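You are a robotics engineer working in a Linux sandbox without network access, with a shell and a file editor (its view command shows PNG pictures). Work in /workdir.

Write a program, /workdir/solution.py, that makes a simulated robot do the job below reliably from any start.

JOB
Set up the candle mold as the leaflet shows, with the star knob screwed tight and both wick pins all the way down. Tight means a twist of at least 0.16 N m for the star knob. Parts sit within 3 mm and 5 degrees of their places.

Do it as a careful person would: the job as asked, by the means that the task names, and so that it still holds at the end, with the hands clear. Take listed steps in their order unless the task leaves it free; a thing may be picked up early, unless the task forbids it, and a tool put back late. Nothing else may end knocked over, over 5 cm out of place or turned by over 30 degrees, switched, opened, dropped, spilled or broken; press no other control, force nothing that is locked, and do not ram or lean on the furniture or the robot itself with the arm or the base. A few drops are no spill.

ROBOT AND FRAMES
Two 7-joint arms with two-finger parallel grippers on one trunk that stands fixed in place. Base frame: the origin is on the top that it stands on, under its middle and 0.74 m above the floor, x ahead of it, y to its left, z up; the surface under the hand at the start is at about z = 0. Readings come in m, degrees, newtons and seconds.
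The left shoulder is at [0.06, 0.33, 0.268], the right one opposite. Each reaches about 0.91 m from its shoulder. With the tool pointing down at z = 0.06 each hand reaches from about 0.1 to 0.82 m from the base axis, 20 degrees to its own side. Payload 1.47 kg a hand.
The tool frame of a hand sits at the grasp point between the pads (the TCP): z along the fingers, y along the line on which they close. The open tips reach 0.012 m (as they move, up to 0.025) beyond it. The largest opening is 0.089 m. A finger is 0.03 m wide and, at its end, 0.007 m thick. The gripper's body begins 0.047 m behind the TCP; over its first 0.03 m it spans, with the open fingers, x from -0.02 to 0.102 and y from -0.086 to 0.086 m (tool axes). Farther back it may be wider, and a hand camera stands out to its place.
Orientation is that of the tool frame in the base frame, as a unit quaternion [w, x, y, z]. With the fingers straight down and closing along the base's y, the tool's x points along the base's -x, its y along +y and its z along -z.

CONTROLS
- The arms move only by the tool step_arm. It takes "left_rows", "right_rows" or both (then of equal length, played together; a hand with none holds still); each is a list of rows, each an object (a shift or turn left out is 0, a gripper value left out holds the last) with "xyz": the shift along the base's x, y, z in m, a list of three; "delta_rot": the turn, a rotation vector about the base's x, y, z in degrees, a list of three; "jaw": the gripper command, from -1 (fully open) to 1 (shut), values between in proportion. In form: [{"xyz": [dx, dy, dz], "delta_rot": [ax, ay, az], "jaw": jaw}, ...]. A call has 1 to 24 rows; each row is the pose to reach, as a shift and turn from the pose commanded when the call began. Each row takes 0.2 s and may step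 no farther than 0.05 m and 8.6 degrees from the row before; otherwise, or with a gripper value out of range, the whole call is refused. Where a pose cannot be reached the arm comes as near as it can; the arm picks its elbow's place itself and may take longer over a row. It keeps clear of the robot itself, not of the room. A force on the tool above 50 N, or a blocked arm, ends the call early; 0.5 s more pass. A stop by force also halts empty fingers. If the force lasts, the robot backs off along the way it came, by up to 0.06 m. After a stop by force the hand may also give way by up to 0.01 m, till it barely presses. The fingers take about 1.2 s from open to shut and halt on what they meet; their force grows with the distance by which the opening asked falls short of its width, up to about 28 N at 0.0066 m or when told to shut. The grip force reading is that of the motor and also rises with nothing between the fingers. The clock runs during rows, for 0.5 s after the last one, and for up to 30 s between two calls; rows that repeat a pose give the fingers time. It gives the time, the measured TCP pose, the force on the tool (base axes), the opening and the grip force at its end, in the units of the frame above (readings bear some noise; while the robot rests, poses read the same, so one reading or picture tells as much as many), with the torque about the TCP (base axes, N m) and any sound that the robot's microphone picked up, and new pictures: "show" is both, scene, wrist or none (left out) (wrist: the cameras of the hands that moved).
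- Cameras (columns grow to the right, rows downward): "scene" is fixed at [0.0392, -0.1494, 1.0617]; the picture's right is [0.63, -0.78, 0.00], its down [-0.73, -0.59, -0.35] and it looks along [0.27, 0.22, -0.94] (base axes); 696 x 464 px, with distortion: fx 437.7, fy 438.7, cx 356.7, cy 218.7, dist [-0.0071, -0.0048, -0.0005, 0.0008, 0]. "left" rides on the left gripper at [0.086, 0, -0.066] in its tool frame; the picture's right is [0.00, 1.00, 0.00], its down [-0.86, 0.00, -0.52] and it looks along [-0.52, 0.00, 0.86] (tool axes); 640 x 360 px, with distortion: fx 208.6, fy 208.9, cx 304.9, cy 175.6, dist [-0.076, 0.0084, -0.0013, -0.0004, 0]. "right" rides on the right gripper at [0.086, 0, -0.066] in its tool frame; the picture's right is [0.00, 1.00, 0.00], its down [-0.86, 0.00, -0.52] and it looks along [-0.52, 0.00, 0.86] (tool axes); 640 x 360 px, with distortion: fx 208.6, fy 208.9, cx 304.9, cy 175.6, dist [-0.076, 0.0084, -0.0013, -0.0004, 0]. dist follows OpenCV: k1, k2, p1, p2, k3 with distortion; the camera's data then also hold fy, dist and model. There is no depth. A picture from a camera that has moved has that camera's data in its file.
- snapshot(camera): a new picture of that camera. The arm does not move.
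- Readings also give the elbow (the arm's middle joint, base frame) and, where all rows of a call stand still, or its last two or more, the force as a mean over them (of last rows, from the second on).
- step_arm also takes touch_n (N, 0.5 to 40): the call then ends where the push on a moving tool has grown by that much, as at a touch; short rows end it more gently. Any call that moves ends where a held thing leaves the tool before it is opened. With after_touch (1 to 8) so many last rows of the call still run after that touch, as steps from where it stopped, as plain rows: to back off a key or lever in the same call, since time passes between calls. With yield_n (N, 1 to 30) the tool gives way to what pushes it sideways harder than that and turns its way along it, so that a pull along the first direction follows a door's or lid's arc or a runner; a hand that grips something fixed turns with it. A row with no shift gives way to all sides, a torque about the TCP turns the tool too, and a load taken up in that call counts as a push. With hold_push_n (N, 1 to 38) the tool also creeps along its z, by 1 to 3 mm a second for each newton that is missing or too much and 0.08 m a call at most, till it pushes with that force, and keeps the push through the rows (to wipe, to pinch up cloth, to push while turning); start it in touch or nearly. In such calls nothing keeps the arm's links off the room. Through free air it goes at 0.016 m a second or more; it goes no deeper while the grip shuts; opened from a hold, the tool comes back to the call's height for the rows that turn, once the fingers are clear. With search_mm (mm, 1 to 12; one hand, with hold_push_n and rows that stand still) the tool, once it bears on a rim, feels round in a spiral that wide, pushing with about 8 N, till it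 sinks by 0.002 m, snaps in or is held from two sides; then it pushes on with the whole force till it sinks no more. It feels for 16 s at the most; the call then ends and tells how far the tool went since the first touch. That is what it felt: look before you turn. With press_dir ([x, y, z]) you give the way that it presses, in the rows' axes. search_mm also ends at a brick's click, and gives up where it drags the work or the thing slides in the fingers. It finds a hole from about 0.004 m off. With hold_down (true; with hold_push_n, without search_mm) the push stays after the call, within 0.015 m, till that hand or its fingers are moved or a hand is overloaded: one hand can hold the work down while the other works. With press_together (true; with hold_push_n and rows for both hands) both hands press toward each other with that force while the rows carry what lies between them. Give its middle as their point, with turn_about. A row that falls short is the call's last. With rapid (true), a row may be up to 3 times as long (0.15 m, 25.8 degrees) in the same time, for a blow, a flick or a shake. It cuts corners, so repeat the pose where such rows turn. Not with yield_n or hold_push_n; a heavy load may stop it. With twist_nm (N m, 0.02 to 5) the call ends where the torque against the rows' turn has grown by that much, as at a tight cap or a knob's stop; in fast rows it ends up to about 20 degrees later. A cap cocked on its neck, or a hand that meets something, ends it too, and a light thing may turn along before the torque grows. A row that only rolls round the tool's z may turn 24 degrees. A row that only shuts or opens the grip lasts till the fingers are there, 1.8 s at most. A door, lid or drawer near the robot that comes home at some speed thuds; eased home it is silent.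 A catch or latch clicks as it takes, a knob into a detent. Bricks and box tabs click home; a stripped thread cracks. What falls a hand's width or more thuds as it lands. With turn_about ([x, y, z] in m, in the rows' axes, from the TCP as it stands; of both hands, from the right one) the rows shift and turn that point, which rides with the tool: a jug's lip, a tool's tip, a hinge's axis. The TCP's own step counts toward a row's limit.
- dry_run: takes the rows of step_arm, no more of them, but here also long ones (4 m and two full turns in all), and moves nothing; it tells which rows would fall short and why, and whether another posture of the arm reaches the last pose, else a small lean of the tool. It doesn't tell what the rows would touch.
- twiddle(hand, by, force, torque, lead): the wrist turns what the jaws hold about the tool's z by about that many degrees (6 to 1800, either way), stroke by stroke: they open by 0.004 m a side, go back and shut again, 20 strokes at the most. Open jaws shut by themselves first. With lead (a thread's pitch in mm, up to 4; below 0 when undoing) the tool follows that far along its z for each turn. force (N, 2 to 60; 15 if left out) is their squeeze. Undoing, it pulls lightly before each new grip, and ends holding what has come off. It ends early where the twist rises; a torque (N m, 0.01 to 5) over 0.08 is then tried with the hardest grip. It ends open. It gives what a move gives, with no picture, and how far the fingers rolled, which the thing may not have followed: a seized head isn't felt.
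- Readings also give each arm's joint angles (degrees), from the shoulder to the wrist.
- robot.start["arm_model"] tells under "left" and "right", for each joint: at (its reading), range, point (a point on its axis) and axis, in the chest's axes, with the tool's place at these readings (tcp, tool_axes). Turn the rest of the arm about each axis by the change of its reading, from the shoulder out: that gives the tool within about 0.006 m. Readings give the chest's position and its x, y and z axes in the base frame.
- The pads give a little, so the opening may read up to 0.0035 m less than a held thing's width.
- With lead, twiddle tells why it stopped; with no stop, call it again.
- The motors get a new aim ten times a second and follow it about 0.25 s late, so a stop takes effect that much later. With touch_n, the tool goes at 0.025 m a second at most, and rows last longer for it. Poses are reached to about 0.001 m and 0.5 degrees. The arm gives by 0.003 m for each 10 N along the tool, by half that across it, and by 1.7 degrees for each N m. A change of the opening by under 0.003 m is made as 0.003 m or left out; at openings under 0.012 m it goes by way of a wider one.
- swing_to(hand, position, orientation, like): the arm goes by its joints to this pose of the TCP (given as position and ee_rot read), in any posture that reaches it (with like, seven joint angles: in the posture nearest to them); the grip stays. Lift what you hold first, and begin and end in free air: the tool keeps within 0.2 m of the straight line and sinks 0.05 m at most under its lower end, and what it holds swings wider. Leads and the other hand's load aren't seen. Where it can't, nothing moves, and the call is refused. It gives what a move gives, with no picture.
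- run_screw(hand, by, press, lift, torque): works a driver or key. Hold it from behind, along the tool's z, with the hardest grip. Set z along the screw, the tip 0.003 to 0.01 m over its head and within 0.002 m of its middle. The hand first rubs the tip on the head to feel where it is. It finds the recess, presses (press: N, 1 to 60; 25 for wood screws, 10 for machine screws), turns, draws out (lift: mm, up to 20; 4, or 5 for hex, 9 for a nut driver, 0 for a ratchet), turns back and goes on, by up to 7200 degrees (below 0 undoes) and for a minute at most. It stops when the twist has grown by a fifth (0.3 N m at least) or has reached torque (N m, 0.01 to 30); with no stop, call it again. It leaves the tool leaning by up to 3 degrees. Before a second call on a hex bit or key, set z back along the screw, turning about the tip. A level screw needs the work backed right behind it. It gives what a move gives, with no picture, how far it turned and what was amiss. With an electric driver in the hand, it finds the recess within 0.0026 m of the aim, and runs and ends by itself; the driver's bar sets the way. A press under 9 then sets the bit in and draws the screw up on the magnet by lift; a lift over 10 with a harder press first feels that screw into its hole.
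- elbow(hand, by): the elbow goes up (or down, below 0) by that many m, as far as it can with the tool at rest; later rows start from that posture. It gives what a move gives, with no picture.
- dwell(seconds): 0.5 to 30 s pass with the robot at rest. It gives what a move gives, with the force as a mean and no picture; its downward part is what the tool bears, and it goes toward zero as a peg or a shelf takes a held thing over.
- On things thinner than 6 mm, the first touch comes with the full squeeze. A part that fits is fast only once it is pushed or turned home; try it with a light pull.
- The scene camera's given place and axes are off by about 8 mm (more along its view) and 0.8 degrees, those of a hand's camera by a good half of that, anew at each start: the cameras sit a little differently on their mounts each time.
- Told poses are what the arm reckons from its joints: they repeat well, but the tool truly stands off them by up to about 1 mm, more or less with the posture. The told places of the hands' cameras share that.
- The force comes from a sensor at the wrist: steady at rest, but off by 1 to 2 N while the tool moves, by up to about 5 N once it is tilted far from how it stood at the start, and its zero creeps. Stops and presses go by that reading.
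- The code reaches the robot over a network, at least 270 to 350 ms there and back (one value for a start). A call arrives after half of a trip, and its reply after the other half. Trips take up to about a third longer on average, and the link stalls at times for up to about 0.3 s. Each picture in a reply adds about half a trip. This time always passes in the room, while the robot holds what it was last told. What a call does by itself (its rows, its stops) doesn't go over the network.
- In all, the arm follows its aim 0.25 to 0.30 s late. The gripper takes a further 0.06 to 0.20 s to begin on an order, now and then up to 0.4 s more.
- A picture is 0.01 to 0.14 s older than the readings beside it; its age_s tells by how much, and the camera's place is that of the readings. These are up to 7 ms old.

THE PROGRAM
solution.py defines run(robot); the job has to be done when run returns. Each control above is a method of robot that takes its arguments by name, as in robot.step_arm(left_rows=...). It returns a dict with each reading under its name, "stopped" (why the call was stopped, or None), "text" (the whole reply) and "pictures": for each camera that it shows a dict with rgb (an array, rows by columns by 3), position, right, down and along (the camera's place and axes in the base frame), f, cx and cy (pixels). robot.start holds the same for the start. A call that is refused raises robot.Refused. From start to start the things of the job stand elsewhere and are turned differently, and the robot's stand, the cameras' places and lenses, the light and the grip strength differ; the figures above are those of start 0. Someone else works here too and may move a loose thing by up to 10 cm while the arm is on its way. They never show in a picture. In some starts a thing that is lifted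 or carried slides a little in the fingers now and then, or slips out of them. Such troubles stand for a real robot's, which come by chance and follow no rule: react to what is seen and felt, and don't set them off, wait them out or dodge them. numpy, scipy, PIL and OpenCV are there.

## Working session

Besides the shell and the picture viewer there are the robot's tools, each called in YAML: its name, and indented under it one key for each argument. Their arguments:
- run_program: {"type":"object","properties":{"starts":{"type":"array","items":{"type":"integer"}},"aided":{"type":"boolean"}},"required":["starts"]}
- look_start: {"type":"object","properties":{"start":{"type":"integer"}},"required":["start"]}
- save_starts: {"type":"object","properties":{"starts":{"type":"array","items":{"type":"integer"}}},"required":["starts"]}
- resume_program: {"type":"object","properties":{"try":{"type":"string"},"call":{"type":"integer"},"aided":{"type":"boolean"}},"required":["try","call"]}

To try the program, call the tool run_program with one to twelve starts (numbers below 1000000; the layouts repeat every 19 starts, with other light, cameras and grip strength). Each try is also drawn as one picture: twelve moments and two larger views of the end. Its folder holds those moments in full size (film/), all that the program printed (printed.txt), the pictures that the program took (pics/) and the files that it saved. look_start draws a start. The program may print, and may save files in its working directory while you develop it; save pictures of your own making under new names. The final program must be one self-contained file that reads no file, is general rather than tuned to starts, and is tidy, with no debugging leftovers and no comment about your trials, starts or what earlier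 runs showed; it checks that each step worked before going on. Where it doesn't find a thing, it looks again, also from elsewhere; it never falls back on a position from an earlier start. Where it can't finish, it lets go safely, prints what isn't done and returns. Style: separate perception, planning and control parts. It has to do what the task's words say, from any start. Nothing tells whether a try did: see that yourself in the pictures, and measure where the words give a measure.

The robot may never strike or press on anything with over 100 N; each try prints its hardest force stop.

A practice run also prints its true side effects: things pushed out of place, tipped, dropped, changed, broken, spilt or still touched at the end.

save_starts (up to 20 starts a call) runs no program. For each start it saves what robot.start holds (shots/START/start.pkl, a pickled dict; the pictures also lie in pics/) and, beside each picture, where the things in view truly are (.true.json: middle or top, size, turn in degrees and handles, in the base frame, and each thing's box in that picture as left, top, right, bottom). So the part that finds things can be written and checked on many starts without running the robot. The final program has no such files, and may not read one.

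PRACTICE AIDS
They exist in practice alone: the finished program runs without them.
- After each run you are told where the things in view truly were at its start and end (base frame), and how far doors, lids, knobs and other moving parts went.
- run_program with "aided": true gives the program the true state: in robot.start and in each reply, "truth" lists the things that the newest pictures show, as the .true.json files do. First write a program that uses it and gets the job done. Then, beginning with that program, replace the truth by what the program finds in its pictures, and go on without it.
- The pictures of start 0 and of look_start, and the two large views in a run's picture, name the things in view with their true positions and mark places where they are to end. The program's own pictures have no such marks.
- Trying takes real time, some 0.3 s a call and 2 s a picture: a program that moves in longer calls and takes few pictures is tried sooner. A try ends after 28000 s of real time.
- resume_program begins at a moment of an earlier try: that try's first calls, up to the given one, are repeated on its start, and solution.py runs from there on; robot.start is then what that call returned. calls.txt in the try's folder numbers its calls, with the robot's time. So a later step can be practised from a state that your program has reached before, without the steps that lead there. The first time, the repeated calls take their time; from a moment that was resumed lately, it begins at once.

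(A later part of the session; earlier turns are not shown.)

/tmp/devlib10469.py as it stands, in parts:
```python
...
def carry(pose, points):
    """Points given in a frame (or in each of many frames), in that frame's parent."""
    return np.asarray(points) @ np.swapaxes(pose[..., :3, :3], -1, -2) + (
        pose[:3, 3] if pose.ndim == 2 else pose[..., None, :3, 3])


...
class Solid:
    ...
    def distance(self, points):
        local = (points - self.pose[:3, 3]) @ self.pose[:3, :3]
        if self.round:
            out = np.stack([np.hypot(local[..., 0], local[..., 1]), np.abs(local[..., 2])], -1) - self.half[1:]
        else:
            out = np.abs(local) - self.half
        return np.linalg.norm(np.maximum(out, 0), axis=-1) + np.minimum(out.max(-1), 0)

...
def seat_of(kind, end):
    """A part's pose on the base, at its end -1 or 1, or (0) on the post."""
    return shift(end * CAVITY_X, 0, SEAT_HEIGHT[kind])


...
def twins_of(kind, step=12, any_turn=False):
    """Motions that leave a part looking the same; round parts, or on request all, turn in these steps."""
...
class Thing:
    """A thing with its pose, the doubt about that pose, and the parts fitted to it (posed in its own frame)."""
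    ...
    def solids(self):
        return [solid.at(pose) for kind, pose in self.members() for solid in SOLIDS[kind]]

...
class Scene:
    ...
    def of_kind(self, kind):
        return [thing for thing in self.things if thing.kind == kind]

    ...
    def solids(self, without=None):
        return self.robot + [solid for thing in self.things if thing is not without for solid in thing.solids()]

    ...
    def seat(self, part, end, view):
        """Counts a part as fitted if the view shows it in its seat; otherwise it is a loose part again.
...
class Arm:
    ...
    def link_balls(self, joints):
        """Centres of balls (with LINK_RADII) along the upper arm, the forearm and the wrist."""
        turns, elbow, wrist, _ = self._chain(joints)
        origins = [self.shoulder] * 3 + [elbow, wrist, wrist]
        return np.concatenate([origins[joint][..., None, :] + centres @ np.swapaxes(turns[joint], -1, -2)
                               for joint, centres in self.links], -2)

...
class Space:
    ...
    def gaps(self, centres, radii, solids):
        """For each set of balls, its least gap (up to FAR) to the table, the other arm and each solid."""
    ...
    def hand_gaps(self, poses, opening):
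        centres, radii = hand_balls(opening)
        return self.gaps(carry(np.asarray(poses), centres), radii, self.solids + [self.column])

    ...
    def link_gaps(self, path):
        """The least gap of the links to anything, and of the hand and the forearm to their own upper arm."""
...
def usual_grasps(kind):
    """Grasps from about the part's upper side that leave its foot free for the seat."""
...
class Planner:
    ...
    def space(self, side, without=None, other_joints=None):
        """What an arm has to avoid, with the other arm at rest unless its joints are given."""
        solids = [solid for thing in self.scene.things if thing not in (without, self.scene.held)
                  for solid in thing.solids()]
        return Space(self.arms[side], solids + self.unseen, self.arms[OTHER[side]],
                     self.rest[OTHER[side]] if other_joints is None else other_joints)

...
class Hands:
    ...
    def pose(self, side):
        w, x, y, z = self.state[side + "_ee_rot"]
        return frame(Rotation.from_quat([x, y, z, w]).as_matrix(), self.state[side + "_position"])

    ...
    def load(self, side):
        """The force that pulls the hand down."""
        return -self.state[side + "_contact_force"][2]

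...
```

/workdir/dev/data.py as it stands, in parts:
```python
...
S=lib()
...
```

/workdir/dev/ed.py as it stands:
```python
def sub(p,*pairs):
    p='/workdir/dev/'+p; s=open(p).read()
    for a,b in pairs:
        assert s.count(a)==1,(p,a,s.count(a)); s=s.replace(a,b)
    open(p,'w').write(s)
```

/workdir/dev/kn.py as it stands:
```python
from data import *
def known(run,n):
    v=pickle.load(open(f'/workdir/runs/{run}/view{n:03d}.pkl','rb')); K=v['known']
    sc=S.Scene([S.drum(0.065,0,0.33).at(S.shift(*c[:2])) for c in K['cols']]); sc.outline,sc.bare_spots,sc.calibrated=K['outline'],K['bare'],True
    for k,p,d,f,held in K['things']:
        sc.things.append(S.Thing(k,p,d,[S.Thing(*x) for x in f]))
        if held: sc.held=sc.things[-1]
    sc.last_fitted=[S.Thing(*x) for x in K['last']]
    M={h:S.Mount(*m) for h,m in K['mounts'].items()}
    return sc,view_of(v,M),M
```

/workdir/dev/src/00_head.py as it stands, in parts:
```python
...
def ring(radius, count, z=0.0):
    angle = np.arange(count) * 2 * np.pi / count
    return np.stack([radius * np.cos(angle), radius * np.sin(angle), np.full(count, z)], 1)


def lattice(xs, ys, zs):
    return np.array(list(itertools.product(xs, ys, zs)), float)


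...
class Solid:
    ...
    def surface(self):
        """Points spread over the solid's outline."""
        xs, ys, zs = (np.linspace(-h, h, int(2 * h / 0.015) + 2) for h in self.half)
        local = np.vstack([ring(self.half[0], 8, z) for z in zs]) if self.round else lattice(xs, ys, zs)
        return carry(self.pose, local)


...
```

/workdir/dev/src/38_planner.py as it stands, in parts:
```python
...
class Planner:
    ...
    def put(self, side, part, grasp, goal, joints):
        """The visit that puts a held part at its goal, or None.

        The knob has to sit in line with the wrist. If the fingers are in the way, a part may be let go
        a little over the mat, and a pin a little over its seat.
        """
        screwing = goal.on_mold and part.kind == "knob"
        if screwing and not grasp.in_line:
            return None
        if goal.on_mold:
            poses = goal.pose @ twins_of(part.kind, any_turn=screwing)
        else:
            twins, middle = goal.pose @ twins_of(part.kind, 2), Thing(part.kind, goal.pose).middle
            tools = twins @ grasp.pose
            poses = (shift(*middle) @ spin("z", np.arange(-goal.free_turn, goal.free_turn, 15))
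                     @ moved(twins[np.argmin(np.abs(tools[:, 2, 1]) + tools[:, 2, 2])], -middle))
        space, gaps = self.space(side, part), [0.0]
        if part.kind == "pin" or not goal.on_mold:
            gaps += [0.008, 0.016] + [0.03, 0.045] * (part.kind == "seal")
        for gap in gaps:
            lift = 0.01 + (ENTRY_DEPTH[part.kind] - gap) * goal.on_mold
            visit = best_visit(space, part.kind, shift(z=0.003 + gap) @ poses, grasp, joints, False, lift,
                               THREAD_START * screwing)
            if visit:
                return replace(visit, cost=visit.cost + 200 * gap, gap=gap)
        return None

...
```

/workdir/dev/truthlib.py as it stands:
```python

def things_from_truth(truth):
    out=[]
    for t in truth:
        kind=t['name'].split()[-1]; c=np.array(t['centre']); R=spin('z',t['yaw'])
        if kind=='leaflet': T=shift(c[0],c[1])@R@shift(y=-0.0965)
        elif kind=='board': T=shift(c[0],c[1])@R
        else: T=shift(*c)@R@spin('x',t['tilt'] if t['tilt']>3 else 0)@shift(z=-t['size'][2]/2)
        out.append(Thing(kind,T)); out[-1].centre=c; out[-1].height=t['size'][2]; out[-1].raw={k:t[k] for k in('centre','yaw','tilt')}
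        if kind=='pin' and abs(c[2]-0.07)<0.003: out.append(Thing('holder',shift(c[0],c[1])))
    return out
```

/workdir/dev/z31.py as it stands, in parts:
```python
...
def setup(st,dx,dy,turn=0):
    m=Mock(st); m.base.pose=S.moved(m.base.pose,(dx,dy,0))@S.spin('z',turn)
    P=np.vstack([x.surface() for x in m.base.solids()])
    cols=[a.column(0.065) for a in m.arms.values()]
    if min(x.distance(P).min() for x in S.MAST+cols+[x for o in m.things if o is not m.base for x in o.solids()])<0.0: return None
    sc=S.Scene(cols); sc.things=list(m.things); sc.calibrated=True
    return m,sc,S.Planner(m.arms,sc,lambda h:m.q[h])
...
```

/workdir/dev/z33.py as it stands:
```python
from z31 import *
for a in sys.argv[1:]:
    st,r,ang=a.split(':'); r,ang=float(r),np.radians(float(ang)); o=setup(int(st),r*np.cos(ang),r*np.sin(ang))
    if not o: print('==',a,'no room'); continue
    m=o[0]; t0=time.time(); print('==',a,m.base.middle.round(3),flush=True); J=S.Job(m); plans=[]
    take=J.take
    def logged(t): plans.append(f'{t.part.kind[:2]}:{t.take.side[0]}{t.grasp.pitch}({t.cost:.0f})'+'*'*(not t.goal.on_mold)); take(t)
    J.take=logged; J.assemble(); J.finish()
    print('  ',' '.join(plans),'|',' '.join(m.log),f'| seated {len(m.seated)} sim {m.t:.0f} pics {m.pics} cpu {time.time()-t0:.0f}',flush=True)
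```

```bash
cd /workdir/dev; export OMP_NUM_THREADS=1; cat > z35.py <<'EOF'
from z23 import *
for run,n in (('049_start238',36),('049_start242',54),('049_start227',36)):
    sc,w,M=known(run,n); st=pickle.load(open(f'/workdir/runs/{run}/view{n:03d}.pkl','rb'))['state']
    base=sc.of_kind('base')[0]; t=sc.held
    print(run,'post',base.pose[:2,3].round(3),'tube foot',t.pose[:3,3].round(3),'tube top',S.carry(t.pose,[0,0,.0848]).round(3),'seats',[ (base.pose@S.seat_of('tube',e))[:2,3].round(3) for e in (-1,1)])
EOF
python3 z35.py; cat z31.py | head -30; cat build.sh
```

```text
049_start238 post [0.162 0.124] tube foot [0.162 0.129 0.145] tube top [0.162 0.129 0.23 ] seats [array([0.17 , 0.168]), array([0.154, 0.08 ])]
049_start242 post [0.154 0.135] tube foot [0.154 0.14  0.145] tube top [0.154 0.14  0.23 ] seats [array([0.146, 0.091]), array([0.163, 0.179])]
049_start227 post [0.164 0.096] tube foot [0.164 0.103 0.146] tube top [0.164 0.102 0.231] seats [array([0.173, 0.14 ]), array([0.156, 0.052])]
# close views of each hand for displaced bases
from mock1 import *
def setup(st,dx,dy,turn=0):
    m=Mock(st); m.base.pose=S.moved(m.base.pose,(dx,dy,0))@S.spin('z',turn)
    P=np.vstack([x.surface() for x in m.base.solids()])
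    cols=[a.column(0.065) for a in m.arms.values()]
    if min(x.distance(P).min() for x in S.MAST+cols+[x for o in m.things if o is not m.base for x in o.solids()])<0.0: return None
    sc=S.Scene(cols); sc.things=list(m.things); sc.calibrated=True
    return m,sc,S.Planner(m.arms,sc,lambda h:m.q[h])
if __name__=='__main__':
  for st in map(int,sys.argv[1:]):
    print('layout',st)
    for r in (0,0.05,0.1):
        out=[]
        for a in range(0,360,30) if r else (0,):
            o=setup(st,r*np.cos(np.radians(a)),r*np.sin(np.radians(a)))
            if not o: out.append('--'); continue
            m,sc,P=o; P.unseen=[S.box(0.9,1.4,0,0.135,x=0.6)]
            out.append(''.join(str(len(list(P.round_views(h,m.base.middle)))) for h in S.SIDES))
        print('  r',r,' '.join(out),flush=True)
#!/bin/bash
# build.sh: development build; build.sh final: the program alone
cd /workdir
if [ "$1" = final ]; then cat dev/src/[0-5]*.py > solution.py; else cat dev/src/[0-5]*.py dev/truthlib.py dev/dbg.py "$@" > solution.py; fi
python3 -m py_compile solution.py && wc -l solution.py
```

```bash
cd /workdir/dev; export OMP_NUM_THREADS=1; grep -n "surface()" src/*.py; cp -r src src_bak_049; python3 - <<'EOF'
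from ed import sub
sub('src/00_head.py',('''        """Points spread over the solid's outline."""
        xs, ys, zs = (np.linspace(-h, h, int(2 * h / 0.015) + 2) for h in self.half)
        local = np.vstack([ring(self.half[0], 8, z) for z in zs]) if self.round else lattice(xs, ys, zs)
        return carry(self.pose, local)''','''        """Points spread over the solid's outline, so close that the mold's post does not pass between them."""
        xs, ys, zs = (np.linspace(-h, h, int(2 * h / 0.013) + 2) for h in self.half)
        count = max(8, int(2 * np.pi * self.half[0] / 0.009))
        local = np.vstack([ring(self.half[0], count, z) for z in zs]) if self.round else lattice(xs, ys, zs)
        return carry(self.pose, local)'''))
EOF
./build.sh; cat mock1.py | head -150
```

```text
src/25_scene.py:340:        points = np.vstack([solid.surface() for solid in thing.solids()]) * (1, 1, 0.95) + 0.002 * UP
src/30_planning.py:185:        points = np.vstack([solid.surface() for solid in load.solids()])
src/35_grasps.py:102:    return max(0.03, -min(solid.surface()[:, 2].min() for solid in load.solids()))
2392 solution.py
"""Offline closed-loop mock: kinematics, crude contacts, flat renderer. usage: mock1.py start[:trouble] ..."""
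import sys,pickle,json,time,glob,cv2,numpy as np
sys.path.insert(0,'/workdir/dev')
from data import S
from scipy.spatial.transform import Rotation
TILT={(8,'seal'):178,(10,'seal'):-2,(13,'knob'):-10,(16,'seal'):87,(18,'knob'):23}
def all_truth(st):
    d={}
    for k in (st%19,st%19+19):
      for f in glob.glob(f'/workdir/shots/{k}/pics/*.true.json'):
        for x in json.load(open(f))['things']: d[(x['name'],tuple(np.round(x['centre'],2)))]=x
    return list(d.values())
PAINT=dict(metal=(150,150,150),red=(190,40,35),yellow=(235,200,70),slate=(55,57,65),blue=(40,110,210),pale=(225,225,222)); PAINT['not mat']=(165,140,115); PAINT['pale or not mat']=(225,225,222)
class Mock:
    class Refused(Exception): pass
    def __init__(s,st,trouble='',seed=0):
        s.rng=np.random.default_rng(st+1000*seed); s.trouble=trouble
        s.start=pickle.load(open(f'/workdir/shots/{st}/start.pkl','rb')); s.things=[]
        for t in S.things_from_truth(all_truth(st)):
            if any(u.kind==t.kind and np.linalg.norm(u.middle-t.middle)<0.02 for u in s.things): continue
            if t.kind in('seal','knob') and t.tilt>3:
                h=TILT.get((st%19,t.kind))
                if h is None:
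                    b=min([u for u in S.things_from_truth(all_truth(st)) if u.kind=='board'],key=lambda u:np.linalg.norm(u.middle-t.centre)); d=t.centre-b.middle; h=np.degrees(np.arctan2(d[1],d[0])); h=90*round(h/90)
                t.pose=S.shift(*t.centre)@S.spin('z',h)@S.spin('y',t.raw['tilt'])@S.spin('z',30)@S.shift(z=-t.height/2)
            s.things.append(t)
        B=[t for t in s.things if t.kind=='board']; b0=[t for t in s.things if t.kind=='base'][0]
        if len(B)==1:
            c=np.mean([t.middle for t in s.things if t.kind=='pin'],0); s.things.append(S.Thing('board',S.shift(*(c*(1,1,0)))@S.spin('z',0)@S.shift(*(-c*(1,1,0)))@B[0].pose)); d=S.unit((c-B[0].middle)*(1,1,0)); ax=np.eye(3)[np.abs(d).argmax()]*np.sign(d[np.abs(d).argmax()]); s.things[-1].pose=S.moved(B[0].pose,ax*0.45)
        s.base=[t for t in s.things if t.kind=='base'][0]; s.base.pose=S.moved(s.base.pose,(0,0,-s.base.pose[2,3]))
        s.table=(-0.1,0.65,-0.5,0.7) if s.base.pose[0,3]<0.35 else (-0.1,1.05,-0.39,0.38)
        s.arms={h:S.Arm(h,s.start) for h in S.SIDES}; s.q={h:np.array(s.start[h+'_joint angles']) for h in S.SIDES}; s.op={h:0.0889 for h in S.SIDES}
        s.mount={h:S.Mount(np.array([0.086,0,-0.066]),S.nudged(np.eye(4),s.rng.normal(size=6)*np.r_[[0.004]*3,[0.007]*3],np.zeros(3))) for h in S.SIDES}
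        s.held={}; s.t=0; s.force=0; s.twist=0; s.knob=None; s.seated=[]; s.pics=0; s.carried=0; s.log=[]; s.side='left'
        s.start.update(s.out()); s.start['pictures']={h:s.picture(h,False) for h in S.SIDES}
    def tool(s,h): return s.arms[h].tool(s.q[h])
    def out(s,stopped=None):
        o=dict(stopped=stopped,time_s=round(s.t,1),text='')
        for h in S.SIDES:
            T=s.tool(h); x,y,z,w=Rotation.from_matrix(T[:3,:3]).as_quat()
            o.update({h+'_position':T[:3,3].round(4).tolist(),h+'_ee_rot':[w,x,y,z],h+'_joint angles':s.q[h].round(1).tolist(),h+'_opening':s.op[h],h+'_grasp_force':20*(h in s.held),h+'_contact_force':[0,0,s.force],h+'_ft_torque':[0,0,s.twist]})
        return o
    def picture(s,h,draw=True):
        T=s.tool(h); R=T[:3,:3]@np.array([[0,1,0],[-0.8572,0,-0.515],[-0.515,0,0.8572]]).T
        p=dict(position=S.carry(T,[0.086,0,-0.066]),right=R[:,0],down=R[:,1],along=R[:,2],f=208.6,fy=208.6,cx=305.,cy=176.,dist=[0]*5,rgb=np.zeros((360,640,3),np.uint8))
        if not draw: return p
        V=S.View(p,s.mount[h],T,s.op[h]); im=np.zeros((1080,1920,3),np.uint8); im[:]=(140,105,75); C=S.invert(V.camera); eye=V.camera[:3,3]
        def fill(P,col):
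            L=S.carry(C,P)
            if L[:,2].max()<0.02: return
            if L[:,2].min()<0.02:
                a=L[L[:,2]>=0.02][:,None]; b=L[L[:,2]<0.02][None]; L=np.vstack([a[:,0],(a+(b-a)*((a[...,2:]-0.02)/(a[...,2:]-b[...,2:]))).reshape(-1,3)])
            u=((L[:,:2]/L[:,2:]*208.6+(305,176))+0.5)*3-0.5
            cv2.fillConvexPoly(im,np.int32(np.round(cv2.convexHull(np.float32(u))*16)),col,8,4)
        fill(S.lattice(s.table[:2],s.table[2:],(0,)),(70,113,108)); items=[]
        for t in s.things:
            if t.kind in('board','base'):
                if t.kind=='board': fill(t.points(),PAINT['not mat']); continue
                fill(S.carry(t.pose,S.slab(0.17,0.076,0.01,0,0.012)),(120,120,120)); fill(S.carry(t.pose,S.RIMS['base'][0][0]),(225,225,228))
                for r in S.RIMS['base'][1:]: fill(S.carry(t.pose,r[0]),(175,175,178))
            for i,(paint,l) in enumerate(S.LUMPS[t.kind]):
                P=S.carry(t.pose,l); lv=1 if t.kind=='seal' and t in s.seated else 0
                items.append((np.linalg.norm(P.mean(0)-eye)+lv-0.2*(t.kind in('yoke','knob','pin') and P[:,2].mean()>0.1)-0.1*(t.kind in('knob','pin') and P[:,2].mean()>0.118),P,PAINT[paint],t if i==len(S.LUMPS[t.kind])-1 or t.kind=='yoke' else None))
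        for so in V.hand: items.append((np.linalg.norm(so.pose[:3,3]-eye)-0.3,so.surface(),(35,35,35),None))
        for _,P,col,t in sorted(items,key=lambda x:-x[0]):
            fill(P,col)
            if t and t.kind!='base':
                for rim,face,side in S.RIMS.get(t.kind,[]):
                    R_=S.carry(t.pose,rim)
                    if face*t.pose[:3,2]@(eye-R_.mean(0))>0: fill(R_,(240,240,240) if side>0 else (25,22,22))
        im=cv2.GaussianBlur(cv2.resize(im,(640,360),interpolation=cv2.INTER_AREA),(0,0),0.6)
        p['rgb']=np.uint8(np.clip(im+s.rng.normal(size=im.shape)*2,0,255)); s.pics+=1; s.last=p['rgb']
        return p
    def snapshot(s,camera): s.t+=0.5; return dict(pictures={camera:s.picture(camera)},stopped=None)
    def sync(s):
        for h,(t,pl) in s.held.items():
            if t is not s.knob: t.pose=s.tool(h)@pl
    def check(s,h,path,what):
        held=s.held.get(h); T=s.arms[h].tool(path)
        near=[t for t in s.things if not(held and t is held[0])]
        sp=S.Space(s.arms[h],[x for t in near for x in t.solids()],s.arms[S.OTHER[h]],s.q[S.OTHER[h]]); sp.other_radii=sp.other_radii-0.015
        g=min(sp.hand_gaps(T,s.op[h]).min()+0.002,sp.link_gaps(path).min()+0.01)
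        if held and what=='swing': g=min(g,sp.load_gaps(T,S.Thing(held[0].kind,held[1])).min()+0.003)
        if g<-0.0025: print(f'   !! collision {what} {h} {g*1000:.1f} mm at t={s.t:.0f}')
    def events(s,h,goal):
        kind,_,what=s.trouble.partition('.')
        if h in s.held and s.held[h][0].kind==kind and what.startswith('drop'):
            t,_=s.held.pop(h); s.op[h]=0; s.trouble=''; att=what[4:] or '0'
            R=S.spin('z',s.rng.uniform(0,360))@(S.spin('x',float(att)) if kind=='yoke' else S.spin('y',float(att))@S.spin('z',30))
            for _ in range(200):
                p=t.middle*(1,1,0)+s.rng.normal(size=3)*(0.08,0.08,0); u=S.Thing(kind,R); u.pose=S.moved(R,p-u.middle*(1,1,0)-(0,0,u.points()[:,2].min()))
                if all(x.distance(u.points()).min()>0.005 for o in s.things if o is not t for x in o.solids()) and s.table[2]+0.08<p[1]<s.table[3]-0.08 and 0.2<p[0]<s.table[1]-0.08: break
            t.pose=u.pose; print('   [dropped at',p.round(2),']'); return 'the thing left the hand'
        if h in s.held and s.held[h][0].kind==kind and what=='slide':
            t,pl=s.held[h]; s.held[h]=(t,S.invert(s.tool(h))@S.moved(t.pose,(0,0,-0.004))); s.trouble=''; print('   [slid]')
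        if what=='move':
            for t in s.things:
                if t.kind==kind and t not in s.seated and np.linalg.norm((t.middle-goal)[:2])<0.06 and goal[2]<0.3 and (kind!='base' or h in s.held):
                    for _ in range(200):
                        a=s.rng.uniform(0,6.3); d=s.rng.uniform(0.03,0.1); N=S.nudged(np.eye(4),np.array([d*np.cos(a),d*np.sin(a),0,0,0,s.rng.normal()*0.3]),t.middle*(1,1,0)); u=S.Thing(kind,N@t.pose)
                        if kind!='base': u.pose[2,3]-=u.points()[:,2].min()
                        P=np.vstack([x.surface() for x in u.solids()])
                        if all(x.distance(P).min()>0.005 for o in s.things if o is not t and o not in s.seated for x in o.solids()) and u.middle[0]>0.17:
                            t.pose=u.pose
                            for o in s.seated if kind=='base' else (): o.pose=N@o.pose
                            print('   [moved by %.0f mm]'%(d*1000)); break
                    s.trouble=''; break
    def swing_to(s,hand,position,orientation,like):
        path=np.linspace(s.q[hand],like,20); s.check(hand,path,'swing'); s.t+=1.5+np.abs(path[0]-path[-1]).max()/60
        s.q[hand]=np.array(like); s.sync(); st=s.events(hand,np.array(position)); s.sync(); return s.out(st)
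    def floor(s,t):
        """lowest height for the held thing's lowest point"""
        P=t.points(); low=P[P[:,2]<P[:,2].min()+0.001].mean(0); end=t.pose[:3,3] if t.tilt<90 else S.carry(t.pose,[0,0,S.TUBE_LENGTH]); loc=S.carry(S.invert(s.base.pose),end)
        if abs(loc[0])<0.085 and abs(loc[1])<0.038:
            e=np.hypot(abs(loc[0])-(0 if t.kind in('yoke','knob') else 0.045),loc[1]); s.err=e; ok=e<{'tube':0.002,'seal':0.002}.get(t.kind,0.0013)
            return S.SEAT_HEIGHT[t.kind]+(0 if ok and t.kind!='knob' else S.ENTRY_DEPTH[t.kind]),ok
        return 0.0,False
    def goto(s,h,poses):
        path=s.arms[h].follow(s.q[h],poses)
        if path is None:
            lo,hi=s.arms[h].low.copy(),s.arms[h].high.copy(); s.arms[h].low=lo-5; s.arms[h].high=hi+5; path=s.arms[h].follow(s.q[h],poses); s.arms[h].low,s.arms[h].high=lo,hi
        if path is None: print('   !! fell short',h,s.t); return
        s.check(h,path,'move'); s.q[h]=path[-1]; s.sync()
    def step_arm(s,**k):
        st=None; s.force=0; s.twist=0
        for h in S.SIDES:
            rows=k.get(h+'_rows')
            if rows is None: continue
            assert 1<=len(rows)<=24,len(rows)
            X=np.array([[0]*6]+[list(r.get('xyz',[0,0,0]))+list(r.get('delta_rot',[0,0,0])) for r in rows],float); d=np.diff(X,axis=0); T=s.tool(h)
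            assert np.linalg.norm(d[:,:3],axis=1).max()<=0.05 and (np.linalg.norm(d[:,3:],axis=1).max()<=8.6 or np.abs(np.cross(d[:,3:],T[:3,2])).max()<0.01 and np.abs(d[:,3:]).max()<=24)
            s.t+=0.9+0.2*len(rows)
            ps=[S.frame(Rotation.from_rotvec(x[3:],degrees=True).as_matrix()@T[:3,:3],T[:3,3]+x[:3]) for x in X[1:]]
            held=s.held.get(h)
            if 'hold_push_n' in k and not X[:,3:].any(): ps=[S.moved(T,(0,0,-0.01))]
            if held and held[0] is s.knob:
                if X[-1,2]>0 and not X[-1,3:].any(): s.force=-3; continue
                if s.tight and 'jaw' not in rows[-1]: s.twist=0.3*bool(X[-1,3:].any()); continue
            elif held and ps[-1][2,3]<T[2,3]:
                u=S.Thing(held[0].kind,ps[-1]@held[1]); f,ok=s.floor(u); over=f-u.points()[:,2].min()
                if over>0:
                    if 'touch_n' not in k and 'hold_push_n' not in k: print('   !! rammed',over)
                    ps=[S.moved(ps[-1],(0,0,over))]; st='touch'; s.log.append(f'{held[0].kind[:2]}{s.err*1000:.1f}') if f>0 and 'touch_n' in k else 0
            if held and held[0].kind=='knob' and s.knob is None and 'hold_push_n' in k and X[-1,3:].any() and s.floor(held[0])[1]: s.knob=held[0]; s.tight=False
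            if 'jaw' in rows[-1]:
                s.t+=1; want=(1-rows[-1]['jaw'])/2*0.0889
                if want>s.op[h]:
                    s.op[h]=want
                    if held:
                        t=s.held.pop(h)[0]; f,ok=s.floor(t); t.pose=S.moved(t.pose,(0,0,(f-t.points()[:,2].min()) if t is not s.knob else 0))
```

```bash
cd /workdir/dev; export OMP_NUM_THREADS=1; python3 - <<'EOF'
from ed import sub
sub('mock1.py',("""        if g<-0.0025: print""","""        if held and held[0].kind in ('tube','seal'):
            post=S.carry(s.base.pose,S.lattice((0,),(0,),np.arange(0.02,0.1245,0.004)))
            d=min(x.distance(post).min() for P in T for x in S.Thing(held[0].kind,P@held[1]).solids())-0.004
            if d<0: print(f'   !! load on post {what} {h} {d*1000:.1f} mm at t={s.t:.0f}')
        if g<-0.0025: print"""))
EOF
head -12 data.py; (timeout 500 python3 z33.py 10:0.1:180 14:0.1:180 18:0.1:200 > /tmp/m1.txt 2>&1 &  timeout 500 python3 z33.py 7:0.1:150 1:0.1:180 5:0.1:0 > /tmp/m2.txt 2>&1; wait); cat /tmp/m1.txt /tmp/m2.txt
```

```text
import pickle,glob,sys,json,numpy as np,cv2
sys.path.insert(0,'/workdir/dev')
from sheet import sheet
np.set_printoptions(precision=4,suppress=True,linewidth=200)
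def load(run):
    fs=sorted(glob.glob(f'/workdir/runs/{run}/view*.pkl'))
    return [pickle.load(open(f,'rb')) for f in fs] if fs else pickle.load(open(f'/workdir/runs/{run}/log.pkl','rb'))
def tile(ims,cols,out):
    ims=list(ims)
    while len(ims)%cols: ims.append(np.zeros_like(ims[0]))
    cv2.imwrite(out,np.vstack([np.hstack(ims[i:i+cols]) for i in range(0,len(ims),cols)])[:,:,::-1])
RUNS=sorted(r.split('/')[-1] for r in glob.glob('/workdir/runs/009*'))
== 10:0.1:180 [0.16  0.125 0.068]
The mold is set up.
   se:l20(5) se:r-30(8) tu:l-10(2) tu:l-60(6) yo:l0(4) kn:l-10(4)* kn:l0(2) pi:l0(2) pi:r0(1) | se0.1 se0.2 tu0.2 tu0.1 yo0.1 kn0.2 pi0.6 pi0.8 | seated 8 sim 500 pics 63 cpu 122
== 14:0.1:180 [0.151 0.115 0.068]
The mold is set up.
   se:l10(3) se:l-10(14) tu:r10(1) tu:r-30(7) yo:r0(4) kn:l0(1) pi:l0(1) pi:l-10(2) | se0.6 se0.2 tu0.3 tu0.2 yo0.1 kn0.3 pi0.5 pi0.4 | seated 8 sim 482 pics 58 cpu 212
== 18:0.1:200 [0.162 0.095 0.068]
== 7:0.1:150 [0.163 0.17  0.068]
   !! collision move left -17.8 mm at t=270
   !! collision move left -17.8 mm at t=381
   !! collision move left -17.8 mm at t=382
The mold is set up.
   se:l0(16) se:l10(4) tu:l-20(3) tu:r10(1) yo:l-20(4) kn:l0(2) pi:l-10(3) pi:r0(2) | se0.4 se0.6 tu0.2 tu0.3 yo0.1 kn0.2 pi0.6 pi0.7 | seated 8 sim 482 pics 58 cpu 219
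== 1:0.1:180 no room
== 5:0.1:0 no room
```

```bash
cd /workdir/dev; export OMP_NUM_THREADS=1; python3 - <<'EOF'
from ed import sub
sub('mock1.py',("""        if g<-0.0025: print(f'   !! collision {what} {h} {g*1000:.1f} mm at t={s.t:.0f}')""","""        if g<-0.0025:
            names=['table','other']+[t.kind+str(i) for t in near for i,x in enumerate(t.solids())]+['mast']*3+['col','col']
            H=sp.hand_gaps(T,s.op[h]).min(0); L=sp.gaps(s.arms[h].link_balls(path),S.LINK_RADII,sp.solids).min(0)
            import traceback
            print(f'   !! collision {what} {h} {g*1000:.1f} mm at t={s.t:.0f}','hand',names[H.argmin()],round(H.min(),4),'link',names[L.argmin()],round(L.min(),4),'all links',sp.link_gaps(path).round(3),[f.name for f in traceback.extract_stack()[-11:-4]],path[0].round(0),path[-1].round(0))"""))
EOF
(timeout 560 python3 z33.py 18:0.1:200 > /tmp/m1.txt 2>&1 &  timeout 560 python3 z33.py 7:0.1:150 > /tmp/m2.txt 2>&1; wait); cat /tmp/m1.txt /tmp/m2.txt
```

```text
== 18:0.1:200 [0.162 0.095 0.068]
   [left tilted 90]
At the knob: the fingers did not close on the knob as planned.
   [left tilted 90]
At the knob: the fingers did not close on the knob as planned.
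   [left tilted 90]
At the knob: the fingers did not close on the knob as planned.
   [left tilted 90]
At the knob: the fingers did not close on the knob as planned.
   [left tilted 90]
At the knob: the fingers did not close on the knob as planned.
   [left tilted 90]
At the knob: the fingers did not close on the knob as planned.
   [left tilted 90]
At the knob: the fingers did not close on the knob as planned.
   [left tilted 90]
At the knob: the fingers did not close on the knob as planned.
   [left tilted 90]
At the knob: the fingers did not close on the knob as planned.
   [left tilted 90]
At the knob: the fingers did not close on the knob as planned.
   [left tilted 90]
At the knob: the fingers did not close on the knob as planned.
   [left tilted 90]
At the knob: the fingers did not close on the knob as planned.
   [left tilted 89]
The mold is set up.
   se:l20(8) se:r-30(6) tu:l-10(2) tu:r10(1) yo:l-10(4) kn:l0(3)* kn:r0(3)* kn:r15(4)* kn:r-15(4)* kn:l-15(5)* kn:l15(5)* kn:l45(5)* kn:l60(5)* kn:r45(5)* kn:r60(5)* kn:r-60(5)* kn:l-60(5)* kn:l-75(5)* kn:r60(17)* kn:l0(4) pi:l0(2) pi:r0(1) | se0.5 se0.1 tu0.2 tu0.4 yo0.0 kn0.2 pi0.6 pi0.7 | seated 8 sim 752 pics 95 cpu 376
== 7:0.1:150 [0.163 0.17  0.068]
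   !! collision move left -17.8 mm at t=270 hand col -0.0198 link table 0.03 all links [0.015 0.015 0.015 0.015 0.015 0.015 0.015 0.015 0.015 0.015 0.015 0.015 0.015 0.015 0.015 0.016 0.016 0.016 0.016 0.016 0.016 0.016 0.016 0.017 0.017 0.017 0.017 0.017 0.017 0.018 0.018 0.018 0.018
 0.018 0.019 0.019 0.019 0.019 0.019 0.02  0.02  0.02  0.02  0.021 0.021 0.021] ['assemble', 'work_on', 'deliver', 'insert', 'start_thread', 'roll', 'act'] [ 57. -62.   0. 172.   0.  70.   6.] [  97.  -74.  -37.  170.  -36.   83. -135.]
   !! collision move left -17.8 mm at t=381 hand col -0.0198 link table 0.03 all links [0.021 0.019] ['<module>', 'assemble', 'work_on', 'deliver', 'insert', 'screw_down', 'act'] [  97.  -74.  -37.  170.  -36.   83. -135.] [  97.  -74.  -38.  171.  -37.   81. -135.]
   !! collision move left -17.8 mm at t=382 hand col -0.0198 link table 0.03 all links [0.019 0.018 0.018 0.018 0.018 0.017 0.017 0.017 0.017 0.016 0.016 0.016 0.016 0.015 0.015] ['work_on', 'deliver', 'insert', 'screw_down', 'tighten', 'roll', 'act'] [  97.  -74.  -38.  171.  -37.   81. -135.] [ 84. -67. -27. 172. -26.  74. -86.]
The mold is set up.
   se:l0(16) se:l10(4) tu:l-20(3) tu:r10(1) yo:l-20(4) kn:l0(2) pi:l-10(3) pi:r0(2) | se0.4 se0.6 tu0.2 tu0.3 yo0.1 kn0.2 pi0.6 pi0.7 | seated 8 sim 482 pics 58 cpu 181
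```

```bash
cd /workdir/dev; export OMP_NUM_THREADS=1; diff -r src src_bak_049; cat > z36.py <<'EOF'
from z31 import *
g=[g for g in S.usual_grasps('knob') if g.in_line][0]
def sweep(m,P):
    out=[]
    for h in S.SIDES:
        poses=m.base.pose@S.seat_of('knob',0)@S.twins_of('knob',any_turn=True)@g.pose
        out.append(round(1000*P.space(h).hand_gaps(poses,g.wide).min()))
    return out
for st in range(19):
    if st==12: continue
    m,sc,P=setup(st,0,0); row=[sweep(m,P)]
    for a in range(0,360,45):
        o=setup(st,0.1*np.cos(np.radians(a)),0.1*np.sin(np.radians(a)))
        row.append(sweep(o[0],o[2]) if o else '--')
    print(st,row,flush=True)
EOF
timeout 400 python3 z36.py
```

```text
diff -r src/00_head.py src_bak_049/00_head.py
162,165c162,164
<         """Points spread over the solid's outline, so close that the mold's post does not pass between them."""
<         xs, ys, zs = (np.linspace(-h, h, int(2 * h / 0.013) + 2) for h in self.half)
<         count = max(8, int(2 * np.pi * self.half[0] / 0.009))
<         local = np.vstack([ring(self.half[0], count, z) for z in zs]) if self.round else lattice(xs, ys, zs)
---
>         """Points spread over the solid's outline."""
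>         xs, ys, zs = (np.linspace(-h, h, int(2 * h / 0.015) + 2) for h in self.half)
>         local = np.vstack([ring(self.half[0], 8, z) for z in zs]) if self.round else lattice(xs, ys, zs)
0 [[20, 12], [20, 20], '--', '--', '--', [14, -35], [20, 20], [20, 20], [20, 20]]
1 [[20, 20], '--', '--', [20, 20], [20, 20], '--', [20, 20], '--', '--']
2 [[20, 20], '--', [20, 20], [20, 20], '--', '--', '--', [20, 20], [20, 20]]
3 [[20, 20], '--', [20, 20], [20, 20], [20, 20], [20, 20], [20, 20], [20, 20], [20, 20]]
4 [[20, 20], [20, 20], [20, 20], [20, 20], '--', '--', '--', [20, 20], [20, 20]]
5 [[20, 20], '--', '--', [20, 20], [20, 20], '--', [20, 20], [20, 20], '--']
6 [[20, 20], '--', [9, 9], [-16, -16], [20, 20], '--', [20, 20], [20, 20], [20, 20]]
7 [[20, 11], '--', '--', '--', [-29, -67], [16, -30], [20, 20], '--', [20, 20]]
8 [[20, 12], '--', '--', '--', '--', [18, -29], [20, 20], [20, 20], [20, 20]]
9 [[20, 20], [20, 20], [20, 20], '--', '--', '--', '--', [20, 20], [20, 20]]
10 [[20, 14], '--', '--', '--', '--', [16, -32], [20, 20], '--', [20, 20]]
11 [[20, 20], '--', [20, 20], [20, 20], '--', '--', '--', [20, 20], [20, 20]]
13 [[20, 20], '--', '--', '--', '--', '--', '--', [20, 20], [20, 20]]
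14 [[20, 15], '--', '--', '--', '--', [20, -26], [20, 20], '--', [20, 20]]
15 [[20, 8], [20, 20], '--', '--', '--', [13, -34], [20, 20], [20, 20], [20, 20]]
16 [[20, 20], '--', [20, 20], [20, 20], [20, 20], '--', [20, 20], '--', [20, 20]]
17 [[20, 20], '--', [20, 20], '--', '--', '--', '--', [20, 20], [20, 20]]
18 [[20, 8], [20, 20], '--', '--', '--', [10, -37], [20, 20], [20, 20], [20, 20]]
```

```bash
cd /workdir/dev; export OMP_NUM_THREADS=1; python3 - <<'EOF'
from ed import sub
sub('src/38_planner.py',('''        The knob has to sit in line with the wrist. If the fingers are in the way, a part may be let go
        a little over the mat, and a pin a little over its seat.
''','''        The knob has to sit in line with the wrist, and the hand should have room to turn all round. If the
        fingers are in the way, a part may be let go a little over the mat, and a pin a little over its seat.
'''),('''        space, gaps = self.space(side, part), [0.0]
''','''        space, gaps = self.space(side, part), [0.0]
        cramped = max(-space.hand_gaps(poses @ grasp.pose, grasp.wide).min(), 0) if screwing else 0
'''),('cost=visit.cost + 200 * gap, gap=gap','cost=visit.cost + 200 * (gap + cramped), gap=gap'))
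EOF
cat x_base.py; ./build.sh dev/x_base.py
```

```text
# ---- practice only: carries the base to an awkward spot before the job begins
def prepare(job, spy):
    rng = np.random.default_rng(int(spy.start['pictures']['left']['rgb'].sum()))
    for _ in range(3):
        try: job.survey(); break
        except Trouble as e: print('prepare:', e)
    base, H, P = job.mold, job.hands, job.planner
    near = base.middle[0] < 0.35
    order = list(rng.permutation([180, 160, 150, 200, 130])) if near and rng.random() < 0.8 else list(rng.permutation([60, 90, 120, 270, 300, 0]))
    others = job.scene.solids(base)
    pts = np.vstack([s.surface() for s in base.solids()])
    def free(d): return all(min(s.distance(pts + t * d).min() for s in others) > 0.004 for t in (0.3, 0.6, 1))
    d = next(d for r in (0.1, 0.08, 0.06, 0.04) for a in order for d in [r * spin('z', a)[:3, 0]] if free(d))
    for side, yaw in itertools.product(SIDES if base.middle[1] + d[1] > 0 else SIDES[::-1], (0, 30, -30, 60, -60, 90, -90)):
        top = downward(*base.pose[:2, 3], 0.19, yaw); q = P.posture(side, top)
        way = [moved(top, (0, 0, -0.07)), moved(top, d + (0, 0, -0.067)), moved(top, d)]
        path = q is not None and job.arms[side].follow(q, way)
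        if path is not None and path is not False and P.space(side, base).path_gaps(path, 0.04).min() > 0: break
    else: print('prepare: no plan'); return
    H.grip(side, 0.04); job.travel(side, q); H.go(side, way[:1], step=0.02); H.grip(side, 0); H.lift(side, 0.003)
    H.move(side, [way[1]], step=0.01); H.lift(side, -0.003); H.grip(side, 0.04); H.move(side, [way[2]], step=0.02); H.grip(side, FULL_OPENING)
    print('base carried by', r1(d, n=0)); say('## CARRIED', r1(d, n=0))
    base.pose = moved(base.pose, d); job.park(side)
    job.scene.things, job.scene.calibrated = [], False
    for m in job.mounts.values(): m.pose, m.doubt = frame(), MOUNT_DOUBT
2420 solution.py
```

run_program:
  starts: [238,242,227]

```text
start 238: the program ran to its end; ended at 963 s after 317 calls; force stops 0; side effects: none; picture: runs/050_start238/film.png
truly, at the start (base frame, m): mold base middle [0.26, 0.125, 0.062], turned -113.0 degrees; mold seal middle [0.205, 0.283, 0.018], turned -90.0 degrees; mold tube middle [0.265, 0.37, 0.052], turned -90.0 degrees; wick pin middle [0.273, 0.281, 0.07], turned -90.0 degrees; mold seal middle [0.363, -0.201, 0.016], turned 103.0 degrees; mold tube middle [0.246, -0.267, 0.024], turned -179.0 degrees; wick pin middle [0.271, -0.081, 0.07], turned -90.0 degrees; mold yoke middle [0.332, 0.325, 0.018], turned -90.0 degrees; star knob middle [0.169, -0.191, 0.021], turned 149.0 degrees; candle mold leaflet middle [0.518, 0.163, 0.133], turned -89.0 degrees; yoke board middle [0.26, 0.325, 0.025], turned -90.0 degrees; star knob board middle [0.26, -0.125, 0.025], turned -90.0 degrees
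truly, at the end (base frame, m): mold base middle [0.166, 0.091, 0.062], turned -103.0 degrees; mold seal middle [0.176, 0.135, 0.019], turned -106.0 degrees; mold tube middle [0.156, 0.047, 0.062], turned -85.0 degrees; wick pin middle [0.156, 0.048, 0.08], turned -40.0 degrees; mold seal middle [0.156, 0.048, 0.019], turned 144.0 degrees; mold tube middle [0.176, 0.135, 0.062], turned -93.0 degrees; wick pin middle [0.176, 0.135, 0.08], turned -37.0 degrees; mold yoke middle [0.166, 0.091, 0.108], turned -103.0 degrees; star knob middle [0.166, 0.091, 0.128], turned 52.0 degrees
base carried by [-94.0, -34.0, 0.0]
At the seal: things at the seal are not as they were.
At the seal: the left hand did not arrive: stopped in row 6 (left hand): the force on the tool changed by as much as was asked; the commanded pose now lies on the row's line, as far along as the tool got.
At the seal: the left hand did not arrive: stopped in row 7 (left hand): the force on the tool changed by as much as was asked; the commanded pose now lies on the row's line, as far along as the tool got.
At the seal: the left hand did not arrive: stopped in row 7 (left hand): the force on the tool changed by as much as was asked; the commanded pose now lies on the row's line, as far along as the tool got.
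At the seal: the left hand did not arrive: stopped in row 7 (left hand): the force on the tool changed by as much as was asked; the commanded pose now lies on the row's line, as far along as the tool got.
At the seal: the left hand did not arrive: stopped in row 6 (left hand): the force on the tool changed by as much as was asked; the commanded pose now lies on the row's line, as far along as the tool got.
The mold is set up.
se:r10 se:l40 se:l0 se:l0 se:l0 se:l0 se:l-5 se:l10 tu:r10 tu:r-20 yo:r0 kn:r0 pi:r0 pi:r0 cpu 419

start 242: the program ran to its end; ended at 687 s after 266 calls; force stops 0; side effects: none; picture: runs/050_start242/film.png
truly, at the start (base frame, m): mold base middle [0.251, 0.115, 0.062], turned -73.0 degrees; mold seal middle [0.205, 0.283, 0.018], turned -90.0 degrees; mold tube middle [0.265, 0.37, 0.052], turned -90.0 degrees; wick pin middle [0.273, 0.281, 0.07], turned -90.0 degrees; mold seal middle [0.158, -0.104, 0.016], turned -31.0 degrees; mold tube middle [0.418, -0.203, 0.024], turned -100.0 degrees; wick pin middle [0.271, -0.081, 0.07], turned -90.0 degrees; mold yoke middle [0.332, 0.325, 0.018], turned -90.0 degrees; star knob middle [0.265, -0.193, 0.021], turned -7.0 degrees; candle mold leaflet middle [0.492, 0.151, 0.133], turned -85.0 degrees; yoke board middle [0.26, 0.325, 0.025], turned -90.0 degrees; star knob board middle [0.26, -0.125, 0.025], turned -90.0 degrees
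truly, at the end (base frame, m): mold base middle [0.189, 0.08, 0.062], turned -91.0 degrees; mold seal middle [0.189, 0.125, 0.019], turned 42.0 degrees; mold tube middle [0.188, 0.035, 0.062], turned -68.0 degrees; wick pin middle [0.189, 0.125, 0.08], turned -13.0 degrees; mold seal middle [0.188, 0.035, 0.019], turned -158.0 degrees; mold tube middle [0.189, 0.125, 0.062], turned -151.0 degrees; wick pin middle [0.188, 0.034, 0.08], turned -25.0 degrees; mold yoke middle [0.188, 0.08, 0.108], turned -91.0 degrees; star knob middle [0.189, 0.08, 0.128], turned -104.0 degrees
base carried by [-94.0, -34.0, 0.0]
The mold is set up.
se:l10 se:r-30 tu:r10 tu:r-30 yo:l0 kn:l0 pi:l0 pi:r0 cpu 92

start 227: the program ran to its end; ended at 837 s after 341 calls; force stops 0; side effects: none; picture: runs/050_start227/film.png
truly, at the start (base frame, m): mold base middle [0.256, 0.129, 0.062], turned -80.0 degrees; mold seal middle [0.205, 0.283, 0.018], turned -90.0 degrees; mold tube middle [0.265, 0.37, 0.052], turned -90.0 degrees; wick pin middle [0.273, 0.281, 0.07], turned -90.0 degrees; mold seal middle [0.161, -0.202, 0.018], turned -91.0 degrees; mold tube middle [0.285, -0.209, 0.052], turned 106.0 degrees; wick pin middle [0.267, -0.098, 0.07], turned -92.0 degrees; mold yoke middle [0.332, 0.325, 0.018], turned -90.0 degrees; star knob middle [0.377, -0.106, 0.016], turned 104.0 degrees; candle mold leaflet middle [0.532, 0.073, 0.133], turned -85.0 degrees; star knob board middle [0.255, -0.142, 0.025], turned -92.0 degrees; yoke board middle [0.26, 0.325, 0.025], turned -90.0 degrees
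truly, at the end (base frame, m): mold base middle [0.201, 0.097, 0.062], turned -90.0 degrees; mold tube middle [0.201, 0.142, 0.062], turned -118.0 degrees; wick pin middle [0.201, 0.142, 0.08], turned 178.0 degrees; mold seal middle [0.201, 0.052, 0.019], turned 87.0 degrees; mold tube middle [0.201, 0.052, 0.062], turned 112.0 degrees; wick pin middle [0.202, 0.052, 0.08], turned -51.0 degrees; mold yoke middle [0.201, 0.097, 0.108], turned -90.0 degrees; star knob middle [0.201, 0.097, 0.128], turned 138.0 degrees
base carried by [-94.0, -34.0, 0.0]
At the seal: the seal slipped out.
At the tube: the left arm was stopped on its way: stopped (left hand): the held thing left the tool; the commanded pose is now the measured one.
The mold is set up.
se:l-20 se:l10 se:l-30 tu:l0 tu:l0 tu:r10 yo:r0 kn:l0* kn:r60* kn:l0 pi:l0 pi:r0 cpu 166
```

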